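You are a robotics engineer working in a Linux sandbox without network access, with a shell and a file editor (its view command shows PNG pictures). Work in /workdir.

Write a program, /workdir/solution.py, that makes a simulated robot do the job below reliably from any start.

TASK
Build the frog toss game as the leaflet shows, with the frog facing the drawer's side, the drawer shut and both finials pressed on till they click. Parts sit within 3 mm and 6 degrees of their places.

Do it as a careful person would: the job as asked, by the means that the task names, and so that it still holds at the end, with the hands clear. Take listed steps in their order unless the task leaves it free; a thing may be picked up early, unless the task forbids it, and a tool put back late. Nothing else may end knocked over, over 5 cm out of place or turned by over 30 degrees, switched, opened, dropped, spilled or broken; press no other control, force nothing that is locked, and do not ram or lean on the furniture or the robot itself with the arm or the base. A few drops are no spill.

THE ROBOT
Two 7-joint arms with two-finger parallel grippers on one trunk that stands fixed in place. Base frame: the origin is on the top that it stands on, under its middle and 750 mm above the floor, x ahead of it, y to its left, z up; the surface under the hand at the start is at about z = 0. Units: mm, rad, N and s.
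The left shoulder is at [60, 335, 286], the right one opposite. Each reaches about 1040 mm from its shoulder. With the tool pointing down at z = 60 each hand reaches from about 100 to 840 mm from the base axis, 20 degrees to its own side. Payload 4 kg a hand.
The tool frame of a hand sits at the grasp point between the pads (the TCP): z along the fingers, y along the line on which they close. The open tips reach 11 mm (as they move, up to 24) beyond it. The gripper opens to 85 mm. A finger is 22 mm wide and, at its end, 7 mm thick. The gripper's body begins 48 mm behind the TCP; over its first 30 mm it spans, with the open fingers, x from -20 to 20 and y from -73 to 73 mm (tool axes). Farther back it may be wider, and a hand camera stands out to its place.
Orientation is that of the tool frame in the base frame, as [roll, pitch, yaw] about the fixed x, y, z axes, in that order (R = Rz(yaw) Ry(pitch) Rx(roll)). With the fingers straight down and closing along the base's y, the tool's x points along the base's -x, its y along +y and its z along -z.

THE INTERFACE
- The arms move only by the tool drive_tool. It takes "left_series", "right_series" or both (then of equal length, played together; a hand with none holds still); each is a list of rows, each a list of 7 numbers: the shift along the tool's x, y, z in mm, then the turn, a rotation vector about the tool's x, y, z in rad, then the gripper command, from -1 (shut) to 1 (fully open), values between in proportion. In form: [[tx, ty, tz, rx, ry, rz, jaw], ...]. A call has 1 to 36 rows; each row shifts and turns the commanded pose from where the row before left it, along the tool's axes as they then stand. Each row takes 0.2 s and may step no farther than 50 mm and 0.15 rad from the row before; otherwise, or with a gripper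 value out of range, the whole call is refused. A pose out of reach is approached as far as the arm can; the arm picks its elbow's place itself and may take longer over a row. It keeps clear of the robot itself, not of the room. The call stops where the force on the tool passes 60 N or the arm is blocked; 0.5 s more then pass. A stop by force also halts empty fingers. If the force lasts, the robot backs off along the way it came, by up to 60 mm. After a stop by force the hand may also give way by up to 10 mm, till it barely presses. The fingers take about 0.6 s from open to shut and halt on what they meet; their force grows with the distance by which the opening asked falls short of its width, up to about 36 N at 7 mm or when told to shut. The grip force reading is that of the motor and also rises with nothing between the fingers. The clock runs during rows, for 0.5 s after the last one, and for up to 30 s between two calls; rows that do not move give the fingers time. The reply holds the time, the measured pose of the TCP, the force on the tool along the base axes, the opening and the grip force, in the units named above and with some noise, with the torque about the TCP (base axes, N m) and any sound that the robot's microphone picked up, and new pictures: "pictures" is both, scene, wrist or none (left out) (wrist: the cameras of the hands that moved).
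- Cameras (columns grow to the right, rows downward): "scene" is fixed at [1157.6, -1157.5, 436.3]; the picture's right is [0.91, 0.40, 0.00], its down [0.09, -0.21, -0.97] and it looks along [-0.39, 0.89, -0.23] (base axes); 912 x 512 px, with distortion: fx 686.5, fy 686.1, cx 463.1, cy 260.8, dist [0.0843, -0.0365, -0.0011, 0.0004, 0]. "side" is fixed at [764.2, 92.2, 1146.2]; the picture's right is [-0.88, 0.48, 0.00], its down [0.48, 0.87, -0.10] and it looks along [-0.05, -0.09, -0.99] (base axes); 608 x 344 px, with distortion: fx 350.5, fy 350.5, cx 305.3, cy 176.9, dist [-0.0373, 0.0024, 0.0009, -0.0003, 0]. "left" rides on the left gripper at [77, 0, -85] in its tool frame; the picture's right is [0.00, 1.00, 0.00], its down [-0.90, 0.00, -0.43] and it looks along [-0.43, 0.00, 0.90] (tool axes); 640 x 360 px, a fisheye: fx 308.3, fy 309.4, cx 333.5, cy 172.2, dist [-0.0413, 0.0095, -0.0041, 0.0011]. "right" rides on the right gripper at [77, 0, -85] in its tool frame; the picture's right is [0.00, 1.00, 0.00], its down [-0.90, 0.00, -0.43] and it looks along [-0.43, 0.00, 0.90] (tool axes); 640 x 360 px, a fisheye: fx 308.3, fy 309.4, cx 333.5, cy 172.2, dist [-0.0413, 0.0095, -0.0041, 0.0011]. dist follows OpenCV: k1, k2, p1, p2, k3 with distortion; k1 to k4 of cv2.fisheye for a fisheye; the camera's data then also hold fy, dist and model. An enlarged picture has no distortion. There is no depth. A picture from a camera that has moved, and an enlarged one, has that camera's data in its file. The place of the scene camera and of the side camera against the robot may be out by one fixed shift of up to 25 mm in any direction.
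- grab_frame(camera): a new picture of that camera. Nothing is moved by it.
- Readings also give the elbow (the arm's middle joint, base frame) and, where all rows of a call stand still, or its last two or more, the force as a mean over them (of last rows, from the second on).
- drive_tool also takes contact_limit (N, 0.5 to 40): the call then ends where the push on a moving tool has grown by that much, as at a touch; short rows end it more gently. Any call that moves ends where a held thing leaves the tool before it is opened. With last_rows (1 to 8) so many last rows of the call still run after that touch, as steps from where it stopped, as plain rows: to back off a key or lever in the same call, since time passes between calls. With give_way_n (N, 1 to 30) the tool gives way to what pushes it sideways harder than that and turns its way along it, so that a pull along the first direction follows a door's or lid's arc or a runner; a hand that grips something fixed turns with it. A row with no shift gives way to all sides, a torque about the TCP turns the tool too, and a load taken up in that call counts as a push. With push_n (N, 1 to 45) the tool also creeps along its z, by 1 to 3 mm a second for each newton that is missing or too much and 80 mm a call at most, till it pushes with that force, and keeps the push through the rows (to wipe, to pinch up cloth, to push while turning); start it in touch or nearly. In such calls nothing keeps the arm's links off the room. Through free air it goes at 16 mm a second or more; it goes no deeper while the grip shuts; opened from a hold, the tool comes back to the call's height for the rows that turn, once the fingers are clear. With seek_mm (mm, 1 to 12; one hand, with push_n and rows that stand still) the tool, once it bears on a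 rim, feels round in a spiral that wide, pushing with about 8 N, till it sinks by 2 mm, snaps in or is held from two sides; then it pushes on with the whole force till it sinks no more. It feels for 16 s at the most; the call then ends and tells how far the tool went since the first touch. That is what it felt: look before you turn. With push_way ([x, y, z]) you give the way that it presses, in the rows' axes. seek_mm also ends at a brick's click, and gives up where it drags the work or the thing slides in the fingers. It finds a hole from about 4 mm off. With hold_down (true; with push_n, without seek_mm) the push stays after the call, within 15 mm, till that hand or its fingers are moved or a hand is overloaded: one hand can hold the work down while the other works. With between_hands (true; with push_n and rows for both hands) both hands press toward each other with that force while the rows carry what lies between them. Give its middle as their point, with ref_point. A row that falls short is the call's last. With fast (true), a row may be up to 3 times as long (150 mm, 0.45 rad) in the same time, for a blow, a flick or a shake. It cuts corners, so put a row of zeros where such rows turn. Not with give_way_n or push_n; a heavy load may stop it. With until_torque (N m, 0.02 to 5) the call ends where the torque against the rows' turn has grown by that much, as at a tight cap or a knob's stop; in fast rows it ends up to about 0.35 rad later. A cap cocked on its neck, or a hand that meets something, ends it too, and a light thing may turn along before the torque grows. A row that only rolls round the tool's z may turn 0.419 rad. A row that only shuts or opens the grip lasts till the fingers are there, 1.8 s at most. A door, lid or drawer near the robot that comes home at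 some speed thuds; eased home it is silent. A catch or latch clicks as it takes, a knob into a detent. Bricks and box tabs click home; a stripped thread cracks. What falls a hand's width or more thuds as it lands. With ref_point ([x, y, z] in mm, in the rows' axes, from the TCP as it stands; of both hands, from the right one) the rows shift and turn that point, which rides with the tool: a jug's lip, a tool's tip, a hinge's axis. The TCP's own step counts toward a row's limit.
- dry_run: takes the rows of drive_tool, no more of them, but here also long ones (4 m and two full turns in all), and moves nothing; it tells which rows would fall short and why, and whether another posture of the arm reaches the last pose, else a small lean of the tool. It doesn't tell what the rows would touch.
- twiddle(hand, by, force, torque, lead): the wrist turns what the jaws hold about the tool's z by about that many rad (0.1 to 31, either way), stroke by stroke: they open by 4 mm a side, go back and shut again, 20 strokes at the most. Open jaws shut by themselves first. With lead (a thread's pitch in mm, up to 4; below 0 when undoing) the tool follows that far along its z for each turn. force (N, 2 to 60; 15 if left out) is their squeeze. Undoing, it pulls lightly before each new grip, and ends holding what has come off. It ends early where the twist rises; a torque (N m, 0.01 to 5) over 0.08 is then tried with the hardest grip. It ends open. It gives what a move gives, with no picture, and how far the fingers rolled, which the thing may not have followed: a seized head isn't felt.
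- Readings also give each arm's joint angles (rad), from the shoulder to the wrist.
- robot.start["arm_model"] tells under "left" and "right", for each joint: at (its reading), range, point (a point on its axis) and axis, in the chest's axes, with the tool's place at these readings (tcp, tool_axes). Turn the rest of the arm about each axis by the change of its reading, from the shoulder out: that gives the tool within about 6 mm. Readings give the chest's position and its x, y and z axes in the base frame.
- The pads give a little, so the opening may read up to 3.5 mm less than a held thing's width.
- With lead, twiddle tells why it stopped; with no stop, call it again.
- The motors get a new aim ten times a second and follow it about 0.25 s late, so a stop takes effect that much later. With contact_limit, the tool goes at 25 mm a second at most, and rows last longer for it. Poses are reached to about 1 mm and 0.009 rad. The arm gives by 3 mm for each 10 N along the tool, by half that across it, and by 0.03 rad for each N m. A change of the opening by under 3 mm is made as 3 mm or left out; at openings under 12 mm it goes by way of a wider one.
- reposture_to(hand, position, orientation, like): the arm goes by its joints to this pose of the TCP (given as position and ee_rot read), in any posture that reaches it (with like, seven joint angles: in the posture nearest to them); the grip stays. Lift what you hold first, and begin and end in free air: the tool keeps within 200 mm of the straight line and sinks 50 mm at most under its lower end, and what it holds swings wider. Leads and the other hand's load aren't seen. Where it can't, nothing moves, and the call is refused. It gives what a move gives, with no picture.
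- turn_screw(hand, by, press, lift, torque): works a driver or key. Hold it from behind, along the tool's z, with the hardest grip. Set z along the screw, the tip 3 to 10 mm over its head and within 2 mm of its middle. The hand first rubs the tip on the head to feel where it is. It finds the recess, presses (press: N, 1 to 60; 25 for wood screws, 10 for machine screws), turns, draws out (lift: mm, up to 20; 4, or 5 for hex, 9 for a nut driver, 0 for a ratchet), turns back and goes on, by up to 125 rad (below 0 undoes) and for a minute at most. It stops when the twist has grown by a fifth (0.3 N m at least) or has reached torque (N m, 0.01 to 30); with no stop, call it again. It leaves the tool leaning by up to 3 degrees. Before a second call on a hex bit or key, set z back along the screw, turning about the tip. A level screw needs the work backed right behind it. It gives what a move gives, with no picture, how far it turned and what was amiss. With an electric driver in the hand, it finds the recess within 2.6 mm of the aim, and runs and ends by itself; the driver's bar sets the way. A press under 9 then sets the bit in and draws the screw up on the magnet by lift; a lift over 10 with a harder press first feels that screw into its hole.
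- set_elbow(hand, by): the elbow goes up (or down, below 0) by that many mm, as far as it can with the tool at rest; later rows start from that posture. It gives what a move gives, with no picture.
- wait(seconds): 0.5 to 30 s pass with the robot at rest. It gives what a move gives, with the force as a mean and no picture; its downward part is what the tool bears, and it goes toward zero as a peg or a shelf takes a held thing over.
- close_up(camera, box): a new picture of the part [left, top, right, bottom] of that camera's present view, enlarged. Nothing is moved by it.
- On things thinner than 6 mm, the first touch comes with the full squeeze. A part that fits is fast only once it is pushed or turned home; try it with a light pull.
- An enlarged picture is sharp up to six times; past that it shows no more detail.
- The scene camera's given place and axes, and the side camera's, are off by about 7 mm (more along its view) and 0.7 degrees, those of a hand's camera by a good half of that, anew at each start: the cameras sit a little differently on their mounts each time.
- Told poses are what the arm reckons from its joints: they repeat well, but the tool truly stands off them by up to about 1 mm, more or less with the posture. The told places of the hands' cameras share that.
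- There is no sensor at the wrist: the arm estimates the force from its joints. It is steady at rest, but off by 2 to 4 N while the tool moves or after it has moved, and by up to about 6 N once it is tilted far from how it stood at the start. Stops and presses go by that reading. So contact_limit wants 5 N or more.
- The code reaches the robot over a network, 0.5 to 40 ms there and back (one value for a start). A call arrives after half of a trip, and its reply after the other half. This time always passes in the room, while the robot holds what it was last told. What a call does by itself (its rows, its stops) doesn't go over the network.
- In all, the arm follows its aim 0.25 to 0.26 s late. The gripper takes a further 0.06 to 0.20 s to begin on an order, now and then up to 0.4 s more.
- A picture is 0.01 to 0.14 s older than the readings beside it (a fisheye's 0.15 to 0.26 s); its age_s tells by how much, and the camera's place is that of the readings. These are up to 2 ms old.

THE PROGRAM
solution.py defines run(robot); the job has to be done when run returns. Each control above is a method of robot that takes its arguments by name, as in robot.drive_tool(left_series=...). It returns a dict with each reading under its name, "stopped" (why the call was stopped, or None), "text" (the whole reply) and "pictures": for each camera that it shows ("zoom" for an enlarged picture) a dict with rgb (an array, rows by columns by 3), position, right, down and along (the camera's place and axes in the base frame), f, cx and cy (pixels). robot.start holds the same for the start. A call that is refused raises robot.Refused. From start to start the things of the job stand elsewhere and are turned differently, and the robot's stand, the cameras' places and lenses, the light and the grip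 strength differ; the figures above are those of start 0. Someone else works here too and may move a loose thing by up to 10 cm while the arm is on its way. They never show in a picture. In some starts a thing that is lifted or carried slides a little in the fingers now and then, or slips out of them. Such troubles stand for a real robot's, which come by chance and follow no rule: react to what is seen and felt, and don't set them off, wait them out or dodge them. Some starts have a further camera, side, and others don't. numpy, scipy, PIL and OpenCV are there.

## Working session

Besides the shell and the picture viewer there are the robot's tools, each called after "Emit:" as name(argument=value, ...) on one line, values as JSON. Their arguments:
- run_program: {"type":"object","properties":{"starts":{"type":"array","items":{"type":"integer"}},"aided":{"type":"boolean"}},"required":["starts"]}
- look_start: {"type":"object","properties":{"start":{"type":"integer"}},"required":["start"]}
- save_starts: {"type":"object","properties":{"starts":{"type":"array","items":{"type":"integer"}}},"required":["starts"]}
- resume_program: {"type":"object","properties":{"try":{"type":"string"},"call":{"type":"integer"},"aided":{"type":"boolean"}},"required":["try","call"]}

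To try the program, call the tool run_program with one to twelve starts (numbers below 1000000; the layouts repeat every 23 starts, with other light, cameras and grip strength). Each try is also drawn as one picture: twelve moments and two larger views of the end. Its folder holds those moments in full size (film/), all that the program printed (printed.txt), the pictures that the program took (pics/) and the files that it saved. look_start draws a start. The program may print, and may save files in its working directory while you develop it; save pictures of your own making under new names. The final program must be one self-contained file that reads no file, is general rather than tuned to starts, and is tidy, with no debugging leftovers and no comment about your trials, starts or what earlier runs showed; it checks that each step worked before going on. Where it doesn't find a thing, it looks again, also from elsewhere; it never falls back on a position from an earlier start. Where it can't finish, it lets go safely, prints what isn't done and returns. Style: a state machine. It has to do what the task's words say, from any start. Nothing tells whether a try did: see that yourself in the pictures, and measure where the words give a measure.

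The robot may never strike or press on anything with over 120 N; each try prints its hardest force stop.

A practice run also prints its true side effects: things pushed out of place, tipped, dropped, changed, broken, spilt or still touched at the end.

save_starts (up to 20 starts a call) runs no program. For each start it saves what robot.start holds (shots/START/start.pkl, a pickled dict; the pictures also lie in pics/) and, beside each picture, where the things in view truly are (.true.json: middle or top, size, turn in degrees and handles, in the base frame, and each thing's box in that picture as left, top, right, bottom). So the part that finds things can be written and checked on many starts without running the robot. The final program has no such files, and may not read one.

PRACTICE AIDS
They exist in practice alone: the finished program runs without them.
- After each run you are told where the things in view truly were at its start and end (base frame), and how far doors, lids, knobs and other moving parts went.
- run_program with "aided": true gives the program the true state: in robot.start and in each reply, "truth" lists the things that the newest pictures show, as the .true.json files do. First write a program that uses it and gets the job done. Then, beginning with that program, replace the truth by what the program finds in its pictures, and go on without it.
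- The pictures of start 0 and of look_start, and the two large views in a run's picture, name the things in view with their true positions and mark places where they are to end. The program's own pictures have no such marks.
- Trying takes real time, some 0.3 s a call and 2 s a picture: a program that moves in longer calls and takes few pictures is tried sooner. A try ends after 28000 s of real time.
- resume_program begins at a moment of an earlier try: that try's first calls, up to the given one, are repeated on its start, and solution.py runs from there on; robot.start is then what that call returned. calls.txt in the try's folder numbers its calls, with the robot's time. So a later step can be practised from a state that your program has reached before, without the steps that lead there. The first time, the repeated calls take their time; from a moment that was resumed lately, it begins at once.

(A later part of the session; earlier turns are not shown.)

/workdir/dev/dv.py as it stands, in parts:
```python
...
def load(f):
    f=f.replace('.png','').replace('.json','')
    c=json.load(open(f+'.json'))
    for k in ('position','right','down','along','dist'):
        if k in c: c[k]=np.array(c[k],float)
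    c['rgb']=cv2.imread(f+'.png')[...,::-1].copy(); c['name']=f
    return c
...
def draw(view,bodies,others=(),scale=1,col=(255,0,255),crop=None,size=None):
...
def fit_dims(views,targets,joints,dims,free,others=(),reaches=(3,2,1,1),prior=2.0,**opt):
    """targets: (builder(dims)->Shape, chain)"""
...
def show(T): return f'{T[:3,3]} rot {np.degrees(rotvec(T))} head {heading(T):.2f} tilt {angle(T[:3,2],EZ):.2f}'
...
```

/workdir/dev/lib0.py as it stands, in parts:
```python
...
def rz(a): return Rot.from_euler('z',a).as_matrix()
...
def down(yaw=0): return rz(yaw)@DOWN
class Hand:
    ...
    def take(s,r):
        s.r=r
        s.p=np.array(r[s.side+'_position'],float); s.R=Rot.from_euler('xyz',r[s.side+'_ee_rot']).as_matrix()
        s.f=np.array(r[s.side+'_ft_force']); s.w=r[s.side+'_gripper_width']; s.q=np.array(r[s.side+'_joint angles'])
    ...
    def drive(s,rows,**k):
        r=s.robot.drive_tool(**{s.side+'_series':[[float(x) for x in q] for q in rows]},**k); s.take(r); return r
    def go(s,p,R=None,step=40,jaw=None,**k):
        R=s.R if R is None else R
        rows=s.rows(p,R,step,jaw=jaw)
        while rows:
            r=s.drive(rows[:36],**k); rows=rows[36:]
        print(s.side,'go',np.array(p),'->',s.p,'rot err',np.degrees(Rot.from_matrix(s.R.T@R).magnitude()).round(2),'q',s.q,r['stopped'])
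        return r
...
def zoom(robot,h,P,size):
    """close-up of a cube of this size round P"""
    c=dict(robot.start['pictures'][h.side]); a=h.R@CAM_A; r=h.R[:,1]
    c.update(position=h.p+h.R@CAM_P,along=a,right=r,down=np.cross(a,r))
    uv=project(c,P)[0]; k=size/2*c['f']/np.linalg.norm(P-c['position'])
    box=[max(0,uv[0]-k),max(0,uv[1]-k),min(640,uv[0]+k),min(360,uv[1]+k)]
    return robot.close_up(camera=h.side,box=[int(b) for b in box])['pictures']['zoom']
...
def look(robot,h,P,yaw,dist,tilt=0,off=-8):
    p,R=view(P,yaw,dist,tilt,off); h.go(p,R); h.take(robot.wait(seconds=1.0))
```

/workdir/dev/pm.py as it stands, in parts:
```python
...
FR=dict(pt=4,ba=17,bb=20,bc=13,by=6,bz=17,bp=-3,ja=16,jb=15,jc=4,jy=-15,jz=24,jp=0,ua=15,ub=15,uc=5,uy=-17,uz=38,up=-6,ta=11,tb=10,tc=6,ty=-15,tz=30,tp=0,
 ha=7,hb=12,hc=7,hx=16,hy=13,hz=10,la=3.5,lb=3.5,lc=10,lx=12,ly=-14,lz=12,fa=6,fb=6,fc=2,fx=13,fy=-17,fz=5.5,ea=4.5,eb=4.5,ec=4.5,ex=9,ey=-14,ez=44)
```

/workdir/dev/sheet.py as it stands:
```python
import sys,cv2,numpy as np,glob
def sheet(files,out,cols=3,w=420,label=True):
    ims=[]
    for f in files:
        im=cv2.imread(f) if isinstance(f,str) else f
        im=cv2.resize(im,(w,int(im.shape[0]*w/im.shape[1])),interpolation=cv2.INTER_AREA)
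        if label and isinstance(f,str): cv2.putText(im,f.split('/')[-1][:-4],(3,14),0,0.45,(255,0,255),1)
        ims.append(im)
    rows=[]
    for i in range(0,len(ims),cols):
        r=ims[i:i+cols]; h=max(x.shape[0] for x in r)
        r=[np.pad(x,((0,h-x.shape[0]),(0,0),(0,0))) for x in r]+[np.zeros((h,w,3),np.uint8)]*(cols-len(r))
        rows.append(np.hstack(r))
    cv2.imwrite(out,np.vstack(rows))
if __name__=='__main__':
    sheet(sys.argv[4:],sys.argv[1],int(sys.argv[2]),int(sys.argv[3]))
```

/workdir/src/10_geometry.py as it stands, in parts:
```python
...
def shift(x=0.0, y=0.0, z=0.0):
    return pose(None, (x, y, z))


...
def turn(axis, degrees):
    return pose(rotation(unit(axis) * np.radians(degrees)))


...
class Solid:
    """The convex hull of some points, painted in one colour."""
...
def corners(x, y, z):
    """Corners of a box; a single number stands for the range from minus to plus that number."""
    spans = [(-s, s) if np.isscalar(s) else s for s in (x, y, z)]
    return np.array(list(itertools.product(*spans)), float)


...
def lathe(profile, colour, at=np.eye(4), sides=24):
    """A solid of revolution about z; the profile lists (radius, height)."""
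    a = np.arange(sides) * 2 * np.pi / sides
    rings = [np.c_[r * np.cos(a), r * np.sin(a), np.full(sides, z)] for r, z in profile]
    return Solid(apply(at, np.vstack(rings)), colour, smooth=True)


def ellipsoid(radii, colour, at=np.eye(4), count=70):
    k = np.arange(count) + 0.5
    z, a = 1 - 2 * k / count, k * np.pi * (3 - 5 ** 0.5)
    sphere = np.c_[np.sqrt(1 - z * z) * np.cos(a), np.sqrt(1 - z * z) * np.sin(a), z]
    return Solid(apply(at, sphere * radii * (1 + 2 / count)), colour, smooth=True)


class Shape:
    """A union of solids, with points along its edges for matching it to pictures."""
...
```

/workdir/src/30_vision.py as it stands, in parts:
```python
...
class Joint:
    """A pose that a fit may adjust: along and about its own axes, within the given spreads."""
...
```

View /workdir/view/a.png

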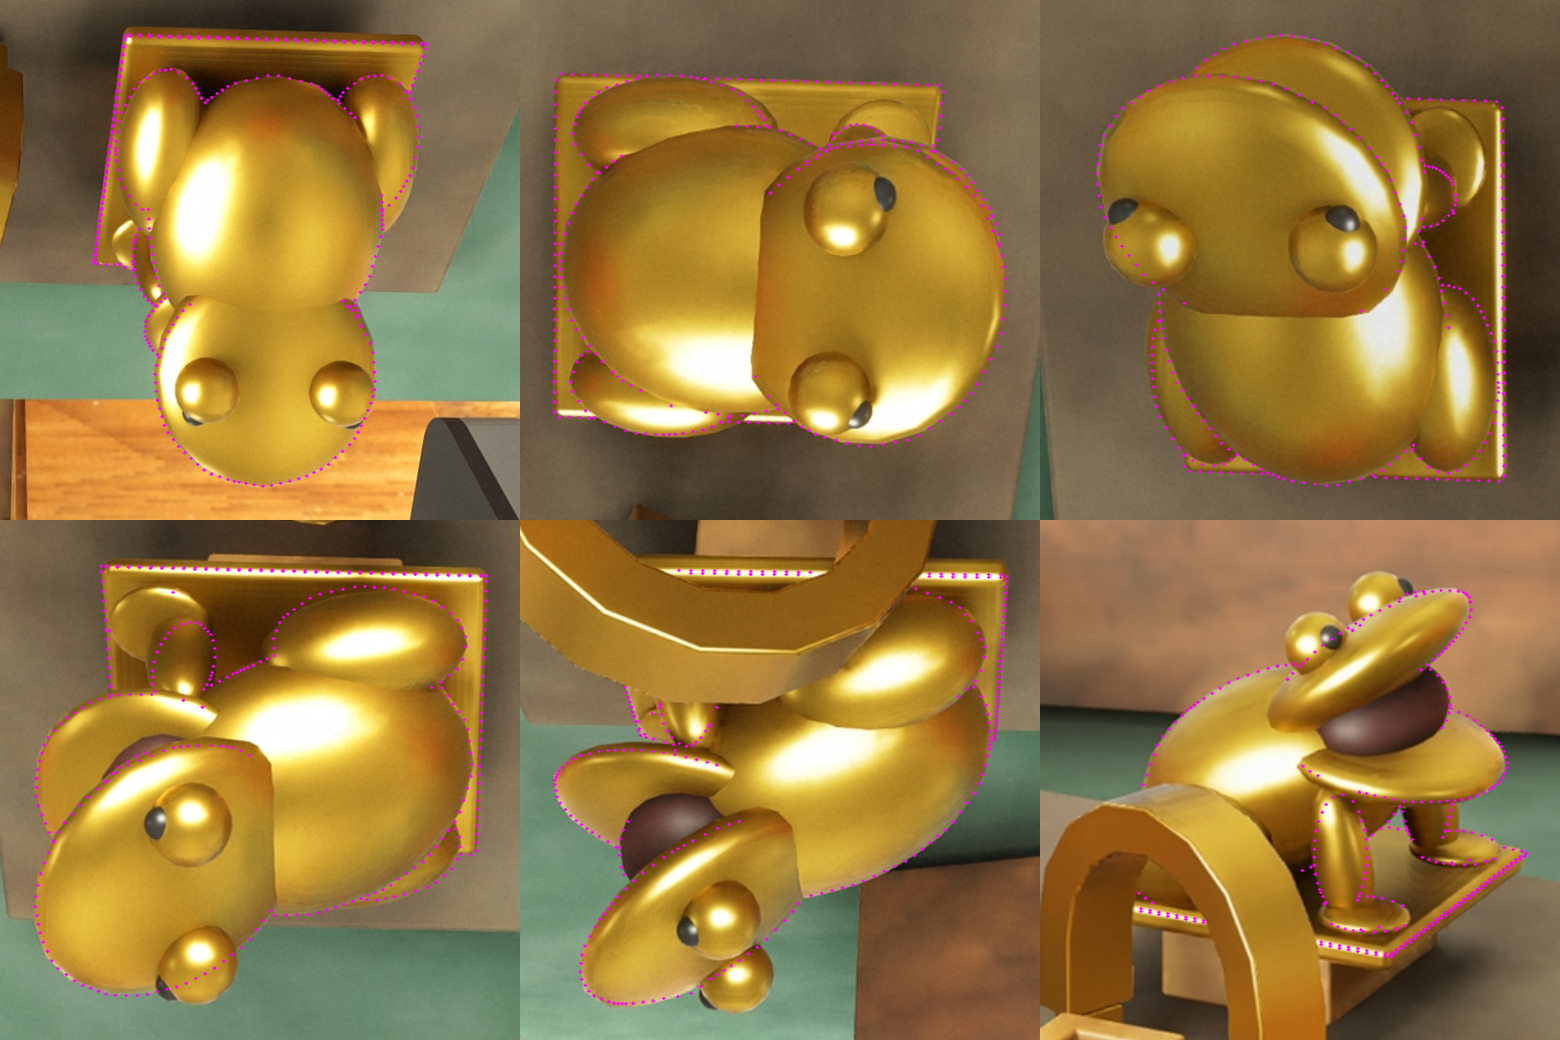

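```bash
cd /workdir/dev; cat > f4b.py <<'E'
from pm import *
al,b,TR=pickle.load(open('/tmp/r9.pkl','rb')); FR=pickle.load(open('/tmp/FR.pkl','rb'))
for k in FR:
    if k[-1]=='z': FR[k]+=2
FR.update(pt=3,ea=4.5,eb=4.5,ec=4.5,ex=9.5,ey=-9,ez=44,fc=2,fz=4.5)
vs=[v for v in al if v.name in (9,16,24,32,39,1,43,41)]
F=Joint(TR@shift(50.26,-65.34,21),(1,1,.05),(.3,.3,1))
bs=fit_dims(vs,[(frog,[F])],[F],FR,[k for k in FR if k not in ('pt','ea','eb','ec')],others=b,reaches=(3,2,1.5,1),prior=1.0,most=700,outline_only=True); print(show(inv(TR)@F.T),bs[0].shape.low,bs[0].shape.high)
sheet([draw(v,bs,b,crop=1.15,size=400) for v in vs if v.name in (24,32,39,1)],'/workdir/view/a.png',4,400)
E
python3 f4b.py
```

```text
ba=17.80(0.24) bb=22.58(0.41) bc=14.84(0.37) by=3.10(0.34) bz=18.35(0.43) bp=-4.98(0.28) ja=16.83(0.18) jb=17.32(0.48) jc=4.59(0.28) jy=-14.52(0.45) jz=24.41(0.28) jp=1.65(0.25) ua=16.64(0.11) ub=17.75(0.28) uc=5.92(0.14) uy=-11.07(0.20) uz=37.30(0.21) up=-7.73(0.13) ta=11.24(0.52) tb=8.67(0.69) tc=7.01(0.72) ty=-13.98(0.65) tz=30.56(0.37) tp=0.42(0.89) ha=6.90(0.60) hb=13.07(0.45) hc=9.24(0.74) hx=16.33(0.58) hy=9.14(0.28) hz=10.16(0.55) la=3.69(0.64) lb=4.48(0.48) lc=8.91(0.88) lx=14.07(0.66) ly=-14.24(0.51) lz=12.21(0.76) fa=5.60(0.92) fb=6.92(0.79) fc=1.86(0.83) fx=15.00(0.84) fy=-18.01(0.73) fz=4.42(0.61) ex=10.20(0.15) ey=-8.00(0.16) ez=43.07(0.16)
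found 0.81 rms 0.233
[ 50.31 -65.31  20.98] rot [ 0.02 -0.16  0.11] head 0.11 tilt 0.17 [-23.42 -31.82 -10.  ] [23.3  26.   49.34]
```

View /workdir/view/a.png

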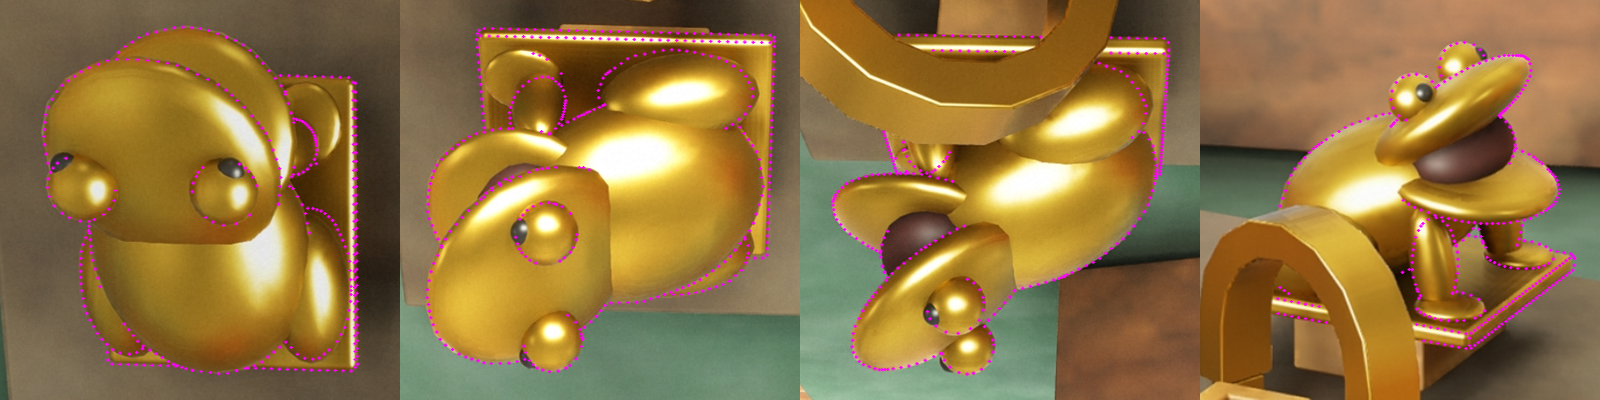

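```bash
cd /workdir; cat > src/20_shapes.py <<'E'


# --------------------------------------------------------------------------------------
# The kit. In the cabinet's frame the drawer's side is -y; a part's z points up when it is built in.
# --------------------------------------------------------------------------------------

DECK = 66.0           # height of the cabinet's top
TRAY = 8.0            # thickness of the two trays
SIDES = (-1, 1)


def span(side, a, b):
    return sorted((side * a, side * b))


def mouth(x, y, half_x, half_y, z):
    """The dark patch that a square hole makes in a top face."""
    return box(half_x, half_y, (z - 0.3, z + 0.02), DARK, shift(x, y))


def cabinet_shape():
    solids = [box(130, 95, (50, DECK), BLUE), box(130, 95, (0, 6), WOOD), box(130, (85, 95), (0, 50), WOOD),
              mouth(0, 36, 12.4, 8.4, DECK), mouth(0, -40, 13.4, 14.4, DECK)]
    for s in SIDES:
        solids += [box(span(s, 101, 130), 95, (0, 50), WOOD), box(span(s, 15, 20), (-48, -32), (DECK, 83), BRASS)]
        solids += [lathe([(12.5, DECK - 0.3), (12.5, DECK + 0.02)], DARK, shift(s * x, y), 20)
                   for x, y in ((64, -36), (68, 36))]
        for t in SIDES:
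            solids += [mouth(116 * s, 81 * t, 6.4, 6.4, DECK), mouth(64 * s + 21 * t, -36, 3.4, 4.4, DECK),
                       box(span(s, 15, 20), span(t, 3, 8), (83, 94), BRASS, shift(0, -40))]
    return Shape(solids, 2.0)


def drawer_shape():
    """Origin: at the bottom of the front panel's inner face."""
    back = np.vstack([corners(100, (146, 148), (0, 40)), corners(97, (152, 152), (1.5, 38))[[0, 1, 4, 5]]])
    knob = shift(0, -8, 22) @ turn(EX, 90)
    solids = [box(105, (-8, 0), (0, 44), RED), box(100, (0, 148), (0, 4), WOOD), Solid(back, WOOD),
              lathe([(4.5, 0), (4.5, 13)], BRASS, knob, 12),
              lathe([(8.5, 12), (9.7, 13.5), (9.7, 21.5), (8, 23)], BRASS, knob, 16)]
    for s in SIDES:
        solids += [box(span(s, 95.3, 100), (0, 146), (0, 40), WOOD), box(span(s, 31.2, 35), (0, 146), (0, 35), WOOD)]
    return Shape(solids, 2.5)


def frog_shape():
    """Origin: at the middle of the plate's underside; the frog faces -y."""
    solids = [box(23, 26, (0, 3), BRASS), peg(12, 8, -10, 0, (1.5, 2.5), BRASS)]
    for radii, y, z, pitch, colour in (((17.8, 22.6, 14.8), 3.1, 18.3, -25, BRASS), ((16.8, 17.3, 4.6), -14.5, 24.4, 8, BRASS),
                                       ((16.7, 17.5, 5.8), -11.1, 37.2, -38, BRASS), ((11.2, 8.7, 7), -14, 30.5, 0, DARK)):
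        solids.append(ellipsoid(radii, colour, shift(0, y, z) @ turn(EX, pitch), 90))
    for radii, x, y, z in (((6.9, 13, 9), 16.1, 9.6, 10), ((3.8, 4.2, 9), 14.1, -14, 12.2),
                           ((5.6, 7, 1.9), 15, -18, 4.4), ((4.5, 4.5, 4.5), 10.2, -8, 43.1)):
        solids += [ellipsoid(radii, BRASS, shift(s * x, y, z), 40) for s in SIDES]
    return Shape(solids, 1.5)


def wheel_shape():
    """Origin: at the middle of the axle, which runs along x."""
    axle = lathe([(1.5, -26), (2.5, -25), (2.5, 25), (1.5, 26)], WHITE, turn(EY, 90), 12)
    return Shape([axle, box(13.5, 16, 1.3, BRASS), box(13.5, 1.3, 16, BRASS)], 1.0)


def bridge_shape():
    """Origin: midway between the soles of its legs."""
    solids = []
    for k in range(8):
        ring = [(r * np.cos(a), 12 + r * np.sin(a)) for r in (18.4, 25.5) for a in (k * np.pi / 8, (k + 1) * np.pi / 8)]
        solids.append(Solid([(x, y, z) for x, z in ring for y in (-6, 6)], BRASS))
    for s in SIDES:
        solids += [box(span(s, 18.4, 25.5), 6, (0, 12), BRASS), peg(3, 4, -9, 0, (0.8, 1.5), BRASS, shift(21 * s))]
    return Shape(solids, 1.0)


def post_shape(height, pin):
    """Origin: at the middle of its shoulder; its grooves open toward +x and +y."""
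    z = (0, height)
    solids = [box((-11, 5), (-11, 5), z, RED), box(11, (-11, -3.5), z, RED), box((-11, -3.5), 11, z, RED),
              box((3.5, 11), (3.5, 11), z, RED), peg(6, 6, -15, 0, (1.4, 2.5), WOOD)]
    if pin:
        solids.append(lathe([(3, height), (3, height + 7), (2, height + 8)], WOOD, sides=14))
    return Shape(solids, 1.2)


def board_shape(length, height, other_height):
    """Origin: at the middle of its lower edge; its height at the -x end comes first."""
    half = length / 2
    outline = ((-half, 3), (half, 3), (-half, height), (half, other_height))
    points = [(x, y, z) for x, z in outline for y in (-3, 3)]
    return Shape([Solid(np.vstack([points, corners(half - 1.5, 1.5, (0, 0))[::2]]), WHITE)], 2.0)


def finial_shape():
    """Origin: at the mouth of its bore."""
    return Shape([lathe([(10.6, 0), (10.6, 8), (9.6, 9)], BRASS), lathe([(3.2, -0.02), (3.2, 0.3)], DARK, sides=12),
                  lathe([(10.4, 8), (12, 13), (11.1, 18), (7.5, 22), (3.5, 24)], BRASS)], 1.0)


def brass_tray_shape():
    """Origin: on the table under the paddle wheel's cradle."""
    solids = [box((-160, 100), (-115, 205), (0, TRAY), BROWN), box(17.8, 14.5, (TRAY, 20.5), WOOD, shift(50, -65))]
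    solids += [lathe([(2.6, TRAY), (2.6, 14), (1.6, 15)], WOOD, shift(x), 10) for x in (-80, -135)]
    for x in (-14, -56, -94, -136):
        solids += [box(8.9, 9.9, (TRAY, 20), WOOD, shift(x, -65)), mouth(x, -65, 3.8, 4.8, 20)]
    for s in SIDES:
        solids.append(box(span(s, 14.8, 24.5), 9.4, (TRAY, 27.8), WOOD))
        solids += [box(span(s, 14.8, 24.5), span(t, 3.2, 9.4), (27, 31.5), WOOD) for t in SIDES]
    return Shape(solids, 2.0)


def wood_tray_shape():
    """Origin: on the table under the third of the posts' sockets."""
    solids = [box((-225, 95), (-35, 220), (0, TRAY), BROWN)]
    for x in (-125, -65, 0, 65):
        solids += [box(11.9, 11.9, (TRAY, 25), WOOD, shift(x)), mouth(x, 0, 6.8, 6.8, 25)]
    for k, x in enumerate((10, 10, -25, -25)):
        solids += [box(50, span(s, 3.5, 10.4), (TRAY, 19), WOOD, shift(x, 69 + 42 * k)) for s in SIDES]
    return Shape(solids, 2.0)


SHAPES = {"cabinet": cabinet_shape(), "drawer": drawer_shape(), "frog": frog_shape(), "wheel": wheel_shape(),
          "bridge": bridge_shape(), "tall post": post_shape(110, True), "short post": post_shape(45, False),
          "back board": board_shape(221, 106, 106), "front rail": board_shape(221, 30, 30),
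          "side fence": board_shape(151, 100, 40), "finial": finial_shape(),
          "brass tray": brass_tray_shape(), "wood tray": wood_tray_shape()}
E
cat > dev/t1.py <<'E'
def run(robot):
    L=Hand(robot,'left'); R=Hand(robot,'right'); A=np.array
    # start 2: cabinet 461,22 yaw 10, opening toward -y
    C=A([461,22,0.]); Rc=rz(np.radians(10))
    def cab(x,y,z=0): return C+Rc@np.array([x,y,z])
    L.go([380,330,330])
    look(robot,R,cab(0,-95,28),-270,260,35,-5)
    zoom(robot,R,cab(0,-95,28),330); zoom(robot,R,cab(105,-95,28),100); zoom(robot,R,cab(-105,-95,28),100)
    look(robot,R,cab(0,-95,28),-250,300,25,-5)
    zoom(robot,R,cab(0,-95,28),330); zoom(robot,R,cab(105,-95,28),100); zoom(robot,R,cab(-105,-95,28),100)
    R.go([450,-200,250],down(np.radians(-170)))
    # fingers in the frog's hole (y 27.6..44.4) and the wheel's hole (y -54.4..-25.6)
    jaw=lambda w:w/42.5-1
    R.go(cab(0,0,150),down(np.radians(-170)),jaw=jaw(57))
    R.take(robot.wait(seconds=1)); robot.grab_frame(camera='right')
    R.go(cab(0,0,100)); print(R.w)
    r=R.go(cab(0,0,78),contact_limit=8); print(r['text'])
    r=R.drive([[0,0,0,0,0,0,-1]]*4); R.jaw=-1; print(R.w,R.r['right_gripper_force'])
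    R.take(robot.wait(seconds=1)); print(R.f)
    for z in (81,84,87,90,94,98):
        R.go(cab(0,0,z)); R.take(robot.wait(seconds=1)); print(z,R.p,R.f,R.r['right_torque'],R.w)
        if R.f[2]<-30: break
    robot.grab_frame(camera='scene')
    R.go(cab(60,0,z),down(np.radians(-130)),step=15)
    R.take(robot.wait(seconds=1));print(R.f,R.r['right_torque'],R.w)
    R.go(cab(60,0,78),contact_limit=10)
    R.drive([[0,0,0,0,0,0,jaw(57)]]*4); R.jaw=jaw(57)
    R.go(R.p+[0,0,100])
E
cat dev/lib0.py dev/t1.py > solution.py
```

```text
(no output)
```

Emit:
run_program(starts=[2])

```text
start 2: the program ran to its end; ended at 40 s after 37 calls; force stops 0; side effects: none; picture: runs/012_start2/film.png
truly, at the start (base frame, mm): frog game cabinet middle [461.0, 22.0, 48.0], turned 10.0 degrees; short post middle [441.0, 352.0, 38.0], turned 83.0 degrees; short post middle [480.0, 284.0, 38.0], turned -78.0 degrees; tall post middle [575.0, 225.0, 77.0], turned 90.0 degrees; tall post middle [640.0, 224.0, 77.0], turned 90.0 degrees; back board middle [552.0, 420.0, 61.0], turned 180.0 degrees; front rail middle [552.0, 378.0, 23.0], turned 180.0 degrees; side fence middle [586.0, 336.0, 58.0], turned 180.0 degrees; side fence middle [586.0, 294.0, 58.0], turned 180.0 degrees; brass bridge middle [644.0, -415.0, 27.0], turned 133.0 degrees; brass bridge middle [635.0, -332.0, 31.0], turned -67.0 degrees; brass frog middle [631.0, -196.0, 37.0], turned 17.0 degrees; paddle wheel middle [529.0, -271.0, 30.0], turned 88.0 degrees; token drawer middle [418.0, -297.0, 30.0], turned 88.0 degrees; finial middle [586.0, -432.0, 20.0], turned -162.0 degrees; finial middle [634.0, -281.0, 20.0], turned 85.0 degrees
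truly, at the end (base frame, mm): frog game cabinet middle [461.0, 22.0, 48.0], turned 10.0 degrees; short post middle [441.0, 352.0, 38.0], turned 83.0 degrees; short post middle [480.0, 284.0, 38.0], turned -78.0 degrees; tall post middle [575.0, 225.0, 77.0], turned 90.0 degrees; tall post middle [640.0, 224.0, 77.0], turned 90.0 degrees; back board middle [552.0, 420.0, 61.0], turned 180.0 degrees; front rail middle [552.0, 378.0, 23.0], turned 180.0 degrees; side fence middle [586.0, 336.0, 58.0], turned 180.0 degrees; side fence middle [586.0, 294.0, 58.0], turned 180.0 degrees; brass bridge middle [644.0, -415.0, 27.0], turned 133.0 degrees; brass bridge middle [635.0, -332.0, 31.0], turned -67.0 degrees; brass frog middle [631.0, -196.0, 37.0], turned 17.0 degrees; paddle wheel middle [529.0, -271.0, 30.0], turned 88.0 degrees; token drawer middle [418.0, -297.0, 30.0], turned 88.0 degrees; finial middle [586.0, -432.0, 20.0], turned -162.0 degrees; finial middle [634.0, -281.0, 20.0], turned 85.0 degrees
d pose now lies on the row's line, as far along as the tool got
clock: 16.3
left_position: [380.2, 329.8, 329.9]
left_ee_rot: [3.141, 0.0, 3.14]
left_ft_force: [-0.7, -0.3, 0.2]
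left_torque: [-0.16, -0.18, 0.07]
left_gripper_width: 85.2
left_gripper_force: 0.0
left_joint angles: [-0.927, 0.098, -0.998, 1.731, 0.084, 1.36, 3.054]
left_elbow: [74.9, 363.1, 705.0]
right_position: [461.7, 21.6, 90.2]
right_ee_rot: [3.091, 0.541, -1.782]
right_ft_force: [-0.6, -1.8, 5.0]
right_torque: [-0.31, -0.05, -0.23]
right_gripper_width: 57.2
right_gripper_force: 0.3
right_joint angles: [-0.147, 1.815, -2.059, 1.881, 1.772, 1.567, 2.897]
right_elbow: [463.0, -404.0, 190.1]
right joints allow a turn about the tool's z of: [6.109, -0.175]
chest position: [0.1, 0.0, 285.8]
chest axes: [[1.0, 0.0, 0.0], [0.0, 1.0, 0.0], [0.0, 0.0, 1.0]]
stopped in row 1 (right hand): the force on the tool changed by as much as was asked; the commanded pose now lies on the row's line, as far along as the tool got
0.0 36.3
[ 2.5 -2.9  5.8]
right go [461.  22.  81.] -> [462.   21.   92.3] rot err 0.57 q [-0.15  1.81 -2.06  1.89  1.77  1.55  2.9 ] None
81 [462.1  21.   92.2] [-1.6 -7.1 25.9] [-0.19, -0.11, -0.18] 0.0
right go [461.  22.  84.] -> [462.   20.9  92.2] rot err 0.42 q [-0.17  1.8  -2.03  1.9   1.76  1.52  2.89] None
84 [462.   20.9  92.2] [-2.5 -9.8 40.4] [-0.29, 0.01, -0.18] 0.0
right go [461.  22.  87.] -> [461.8  20.8  92.2] rot err 0.37 q [-0.17  1.8  -2.03  1.9   1.77  1.52  2.89] None
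87 [461.9  20.8  92.2] [ -2.3 -12.8  49.2] [-0.35, 0.0, -0.18] 0.0
right go [461.  22.  90.] -> [461.8  20.8  92.1] rot err 0.29 q [-0.17  1.8  -2.03  1.91  1.77  1.52  2.88] None
90 [461.8  20.8  92.1] [ -2.3 -14.6  54.3] [-0.37, 0.01, -0.18] 0.0
right go [461.  22.  94.] -> [461.7  20.9  92.2] rot err 0.31 q [-0.17  1.79 -2.02  1.91  1.77  1.52  2.88] None
94 [461.7  21.   92.2] [  0.3 -15.9  50.8] [-0.42, -0.06, -0.19] 0.0
right go [461.  22.  98.] -> [461.8  22.4  92.5] rot err 0.36 q [-0.16  1.78 -2.02  1.9   1.77  1.52  2.87] None
98 [461.7  22.5  92.4] [  2.8 -13.5  40.4] [-0.45, -0.07, -0.17] 0.0
right go [520.09  32.42  98.  ] -> [461.6  25.4  92.5] rot err 143.55 q [-0.22  1.61 -1.82  1.84  1.59  1.28  3.06] None
[ -2.4 -11.1  40.6] [-0.53, -0.1, -0.03] 0.0
right go [520.09  32.42  78.  ] -> [461.8  25.8  92.5] rot err 0.16 q [-0.23  1.59 -1.79  1.83  1.57  1.25  3.07] None
right go [461.8  25.6 192.2] -> [460.3  29.1 170.3] rot err 0.42 q [-0.17  1.53 -1.99  1.75  1.49  1.44  3.06] None
```

```bash
cd /workdir; d=$(ls -d runs/*|tail -1); ls $d/pics/*.png | tr '\n' ' '; python3 dev/sheet.py view/a.png 4 400 $(ls $d/pics/*.png | grep -v 000_ )
```

```text
runs/012_start2/pics/000_left.png runs/012_start2/pics/000_right.png runs/012_start2/pics/000_scene.png runs/012_start2/pics/000_side.png runs/012_start2/pics/005_zoom.png runs/012_start2/pics/006_zoom.png runs/012_start2/pics/007_zoom.png runs/012_start2/pics/010_zoom.png runs/012_start2/pics/011_zoom.png runs/012_start2/pics/012_zoom.png runs/012_start2/pics/017_right.png runs/012_start2/pics/037_scene.png 
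```

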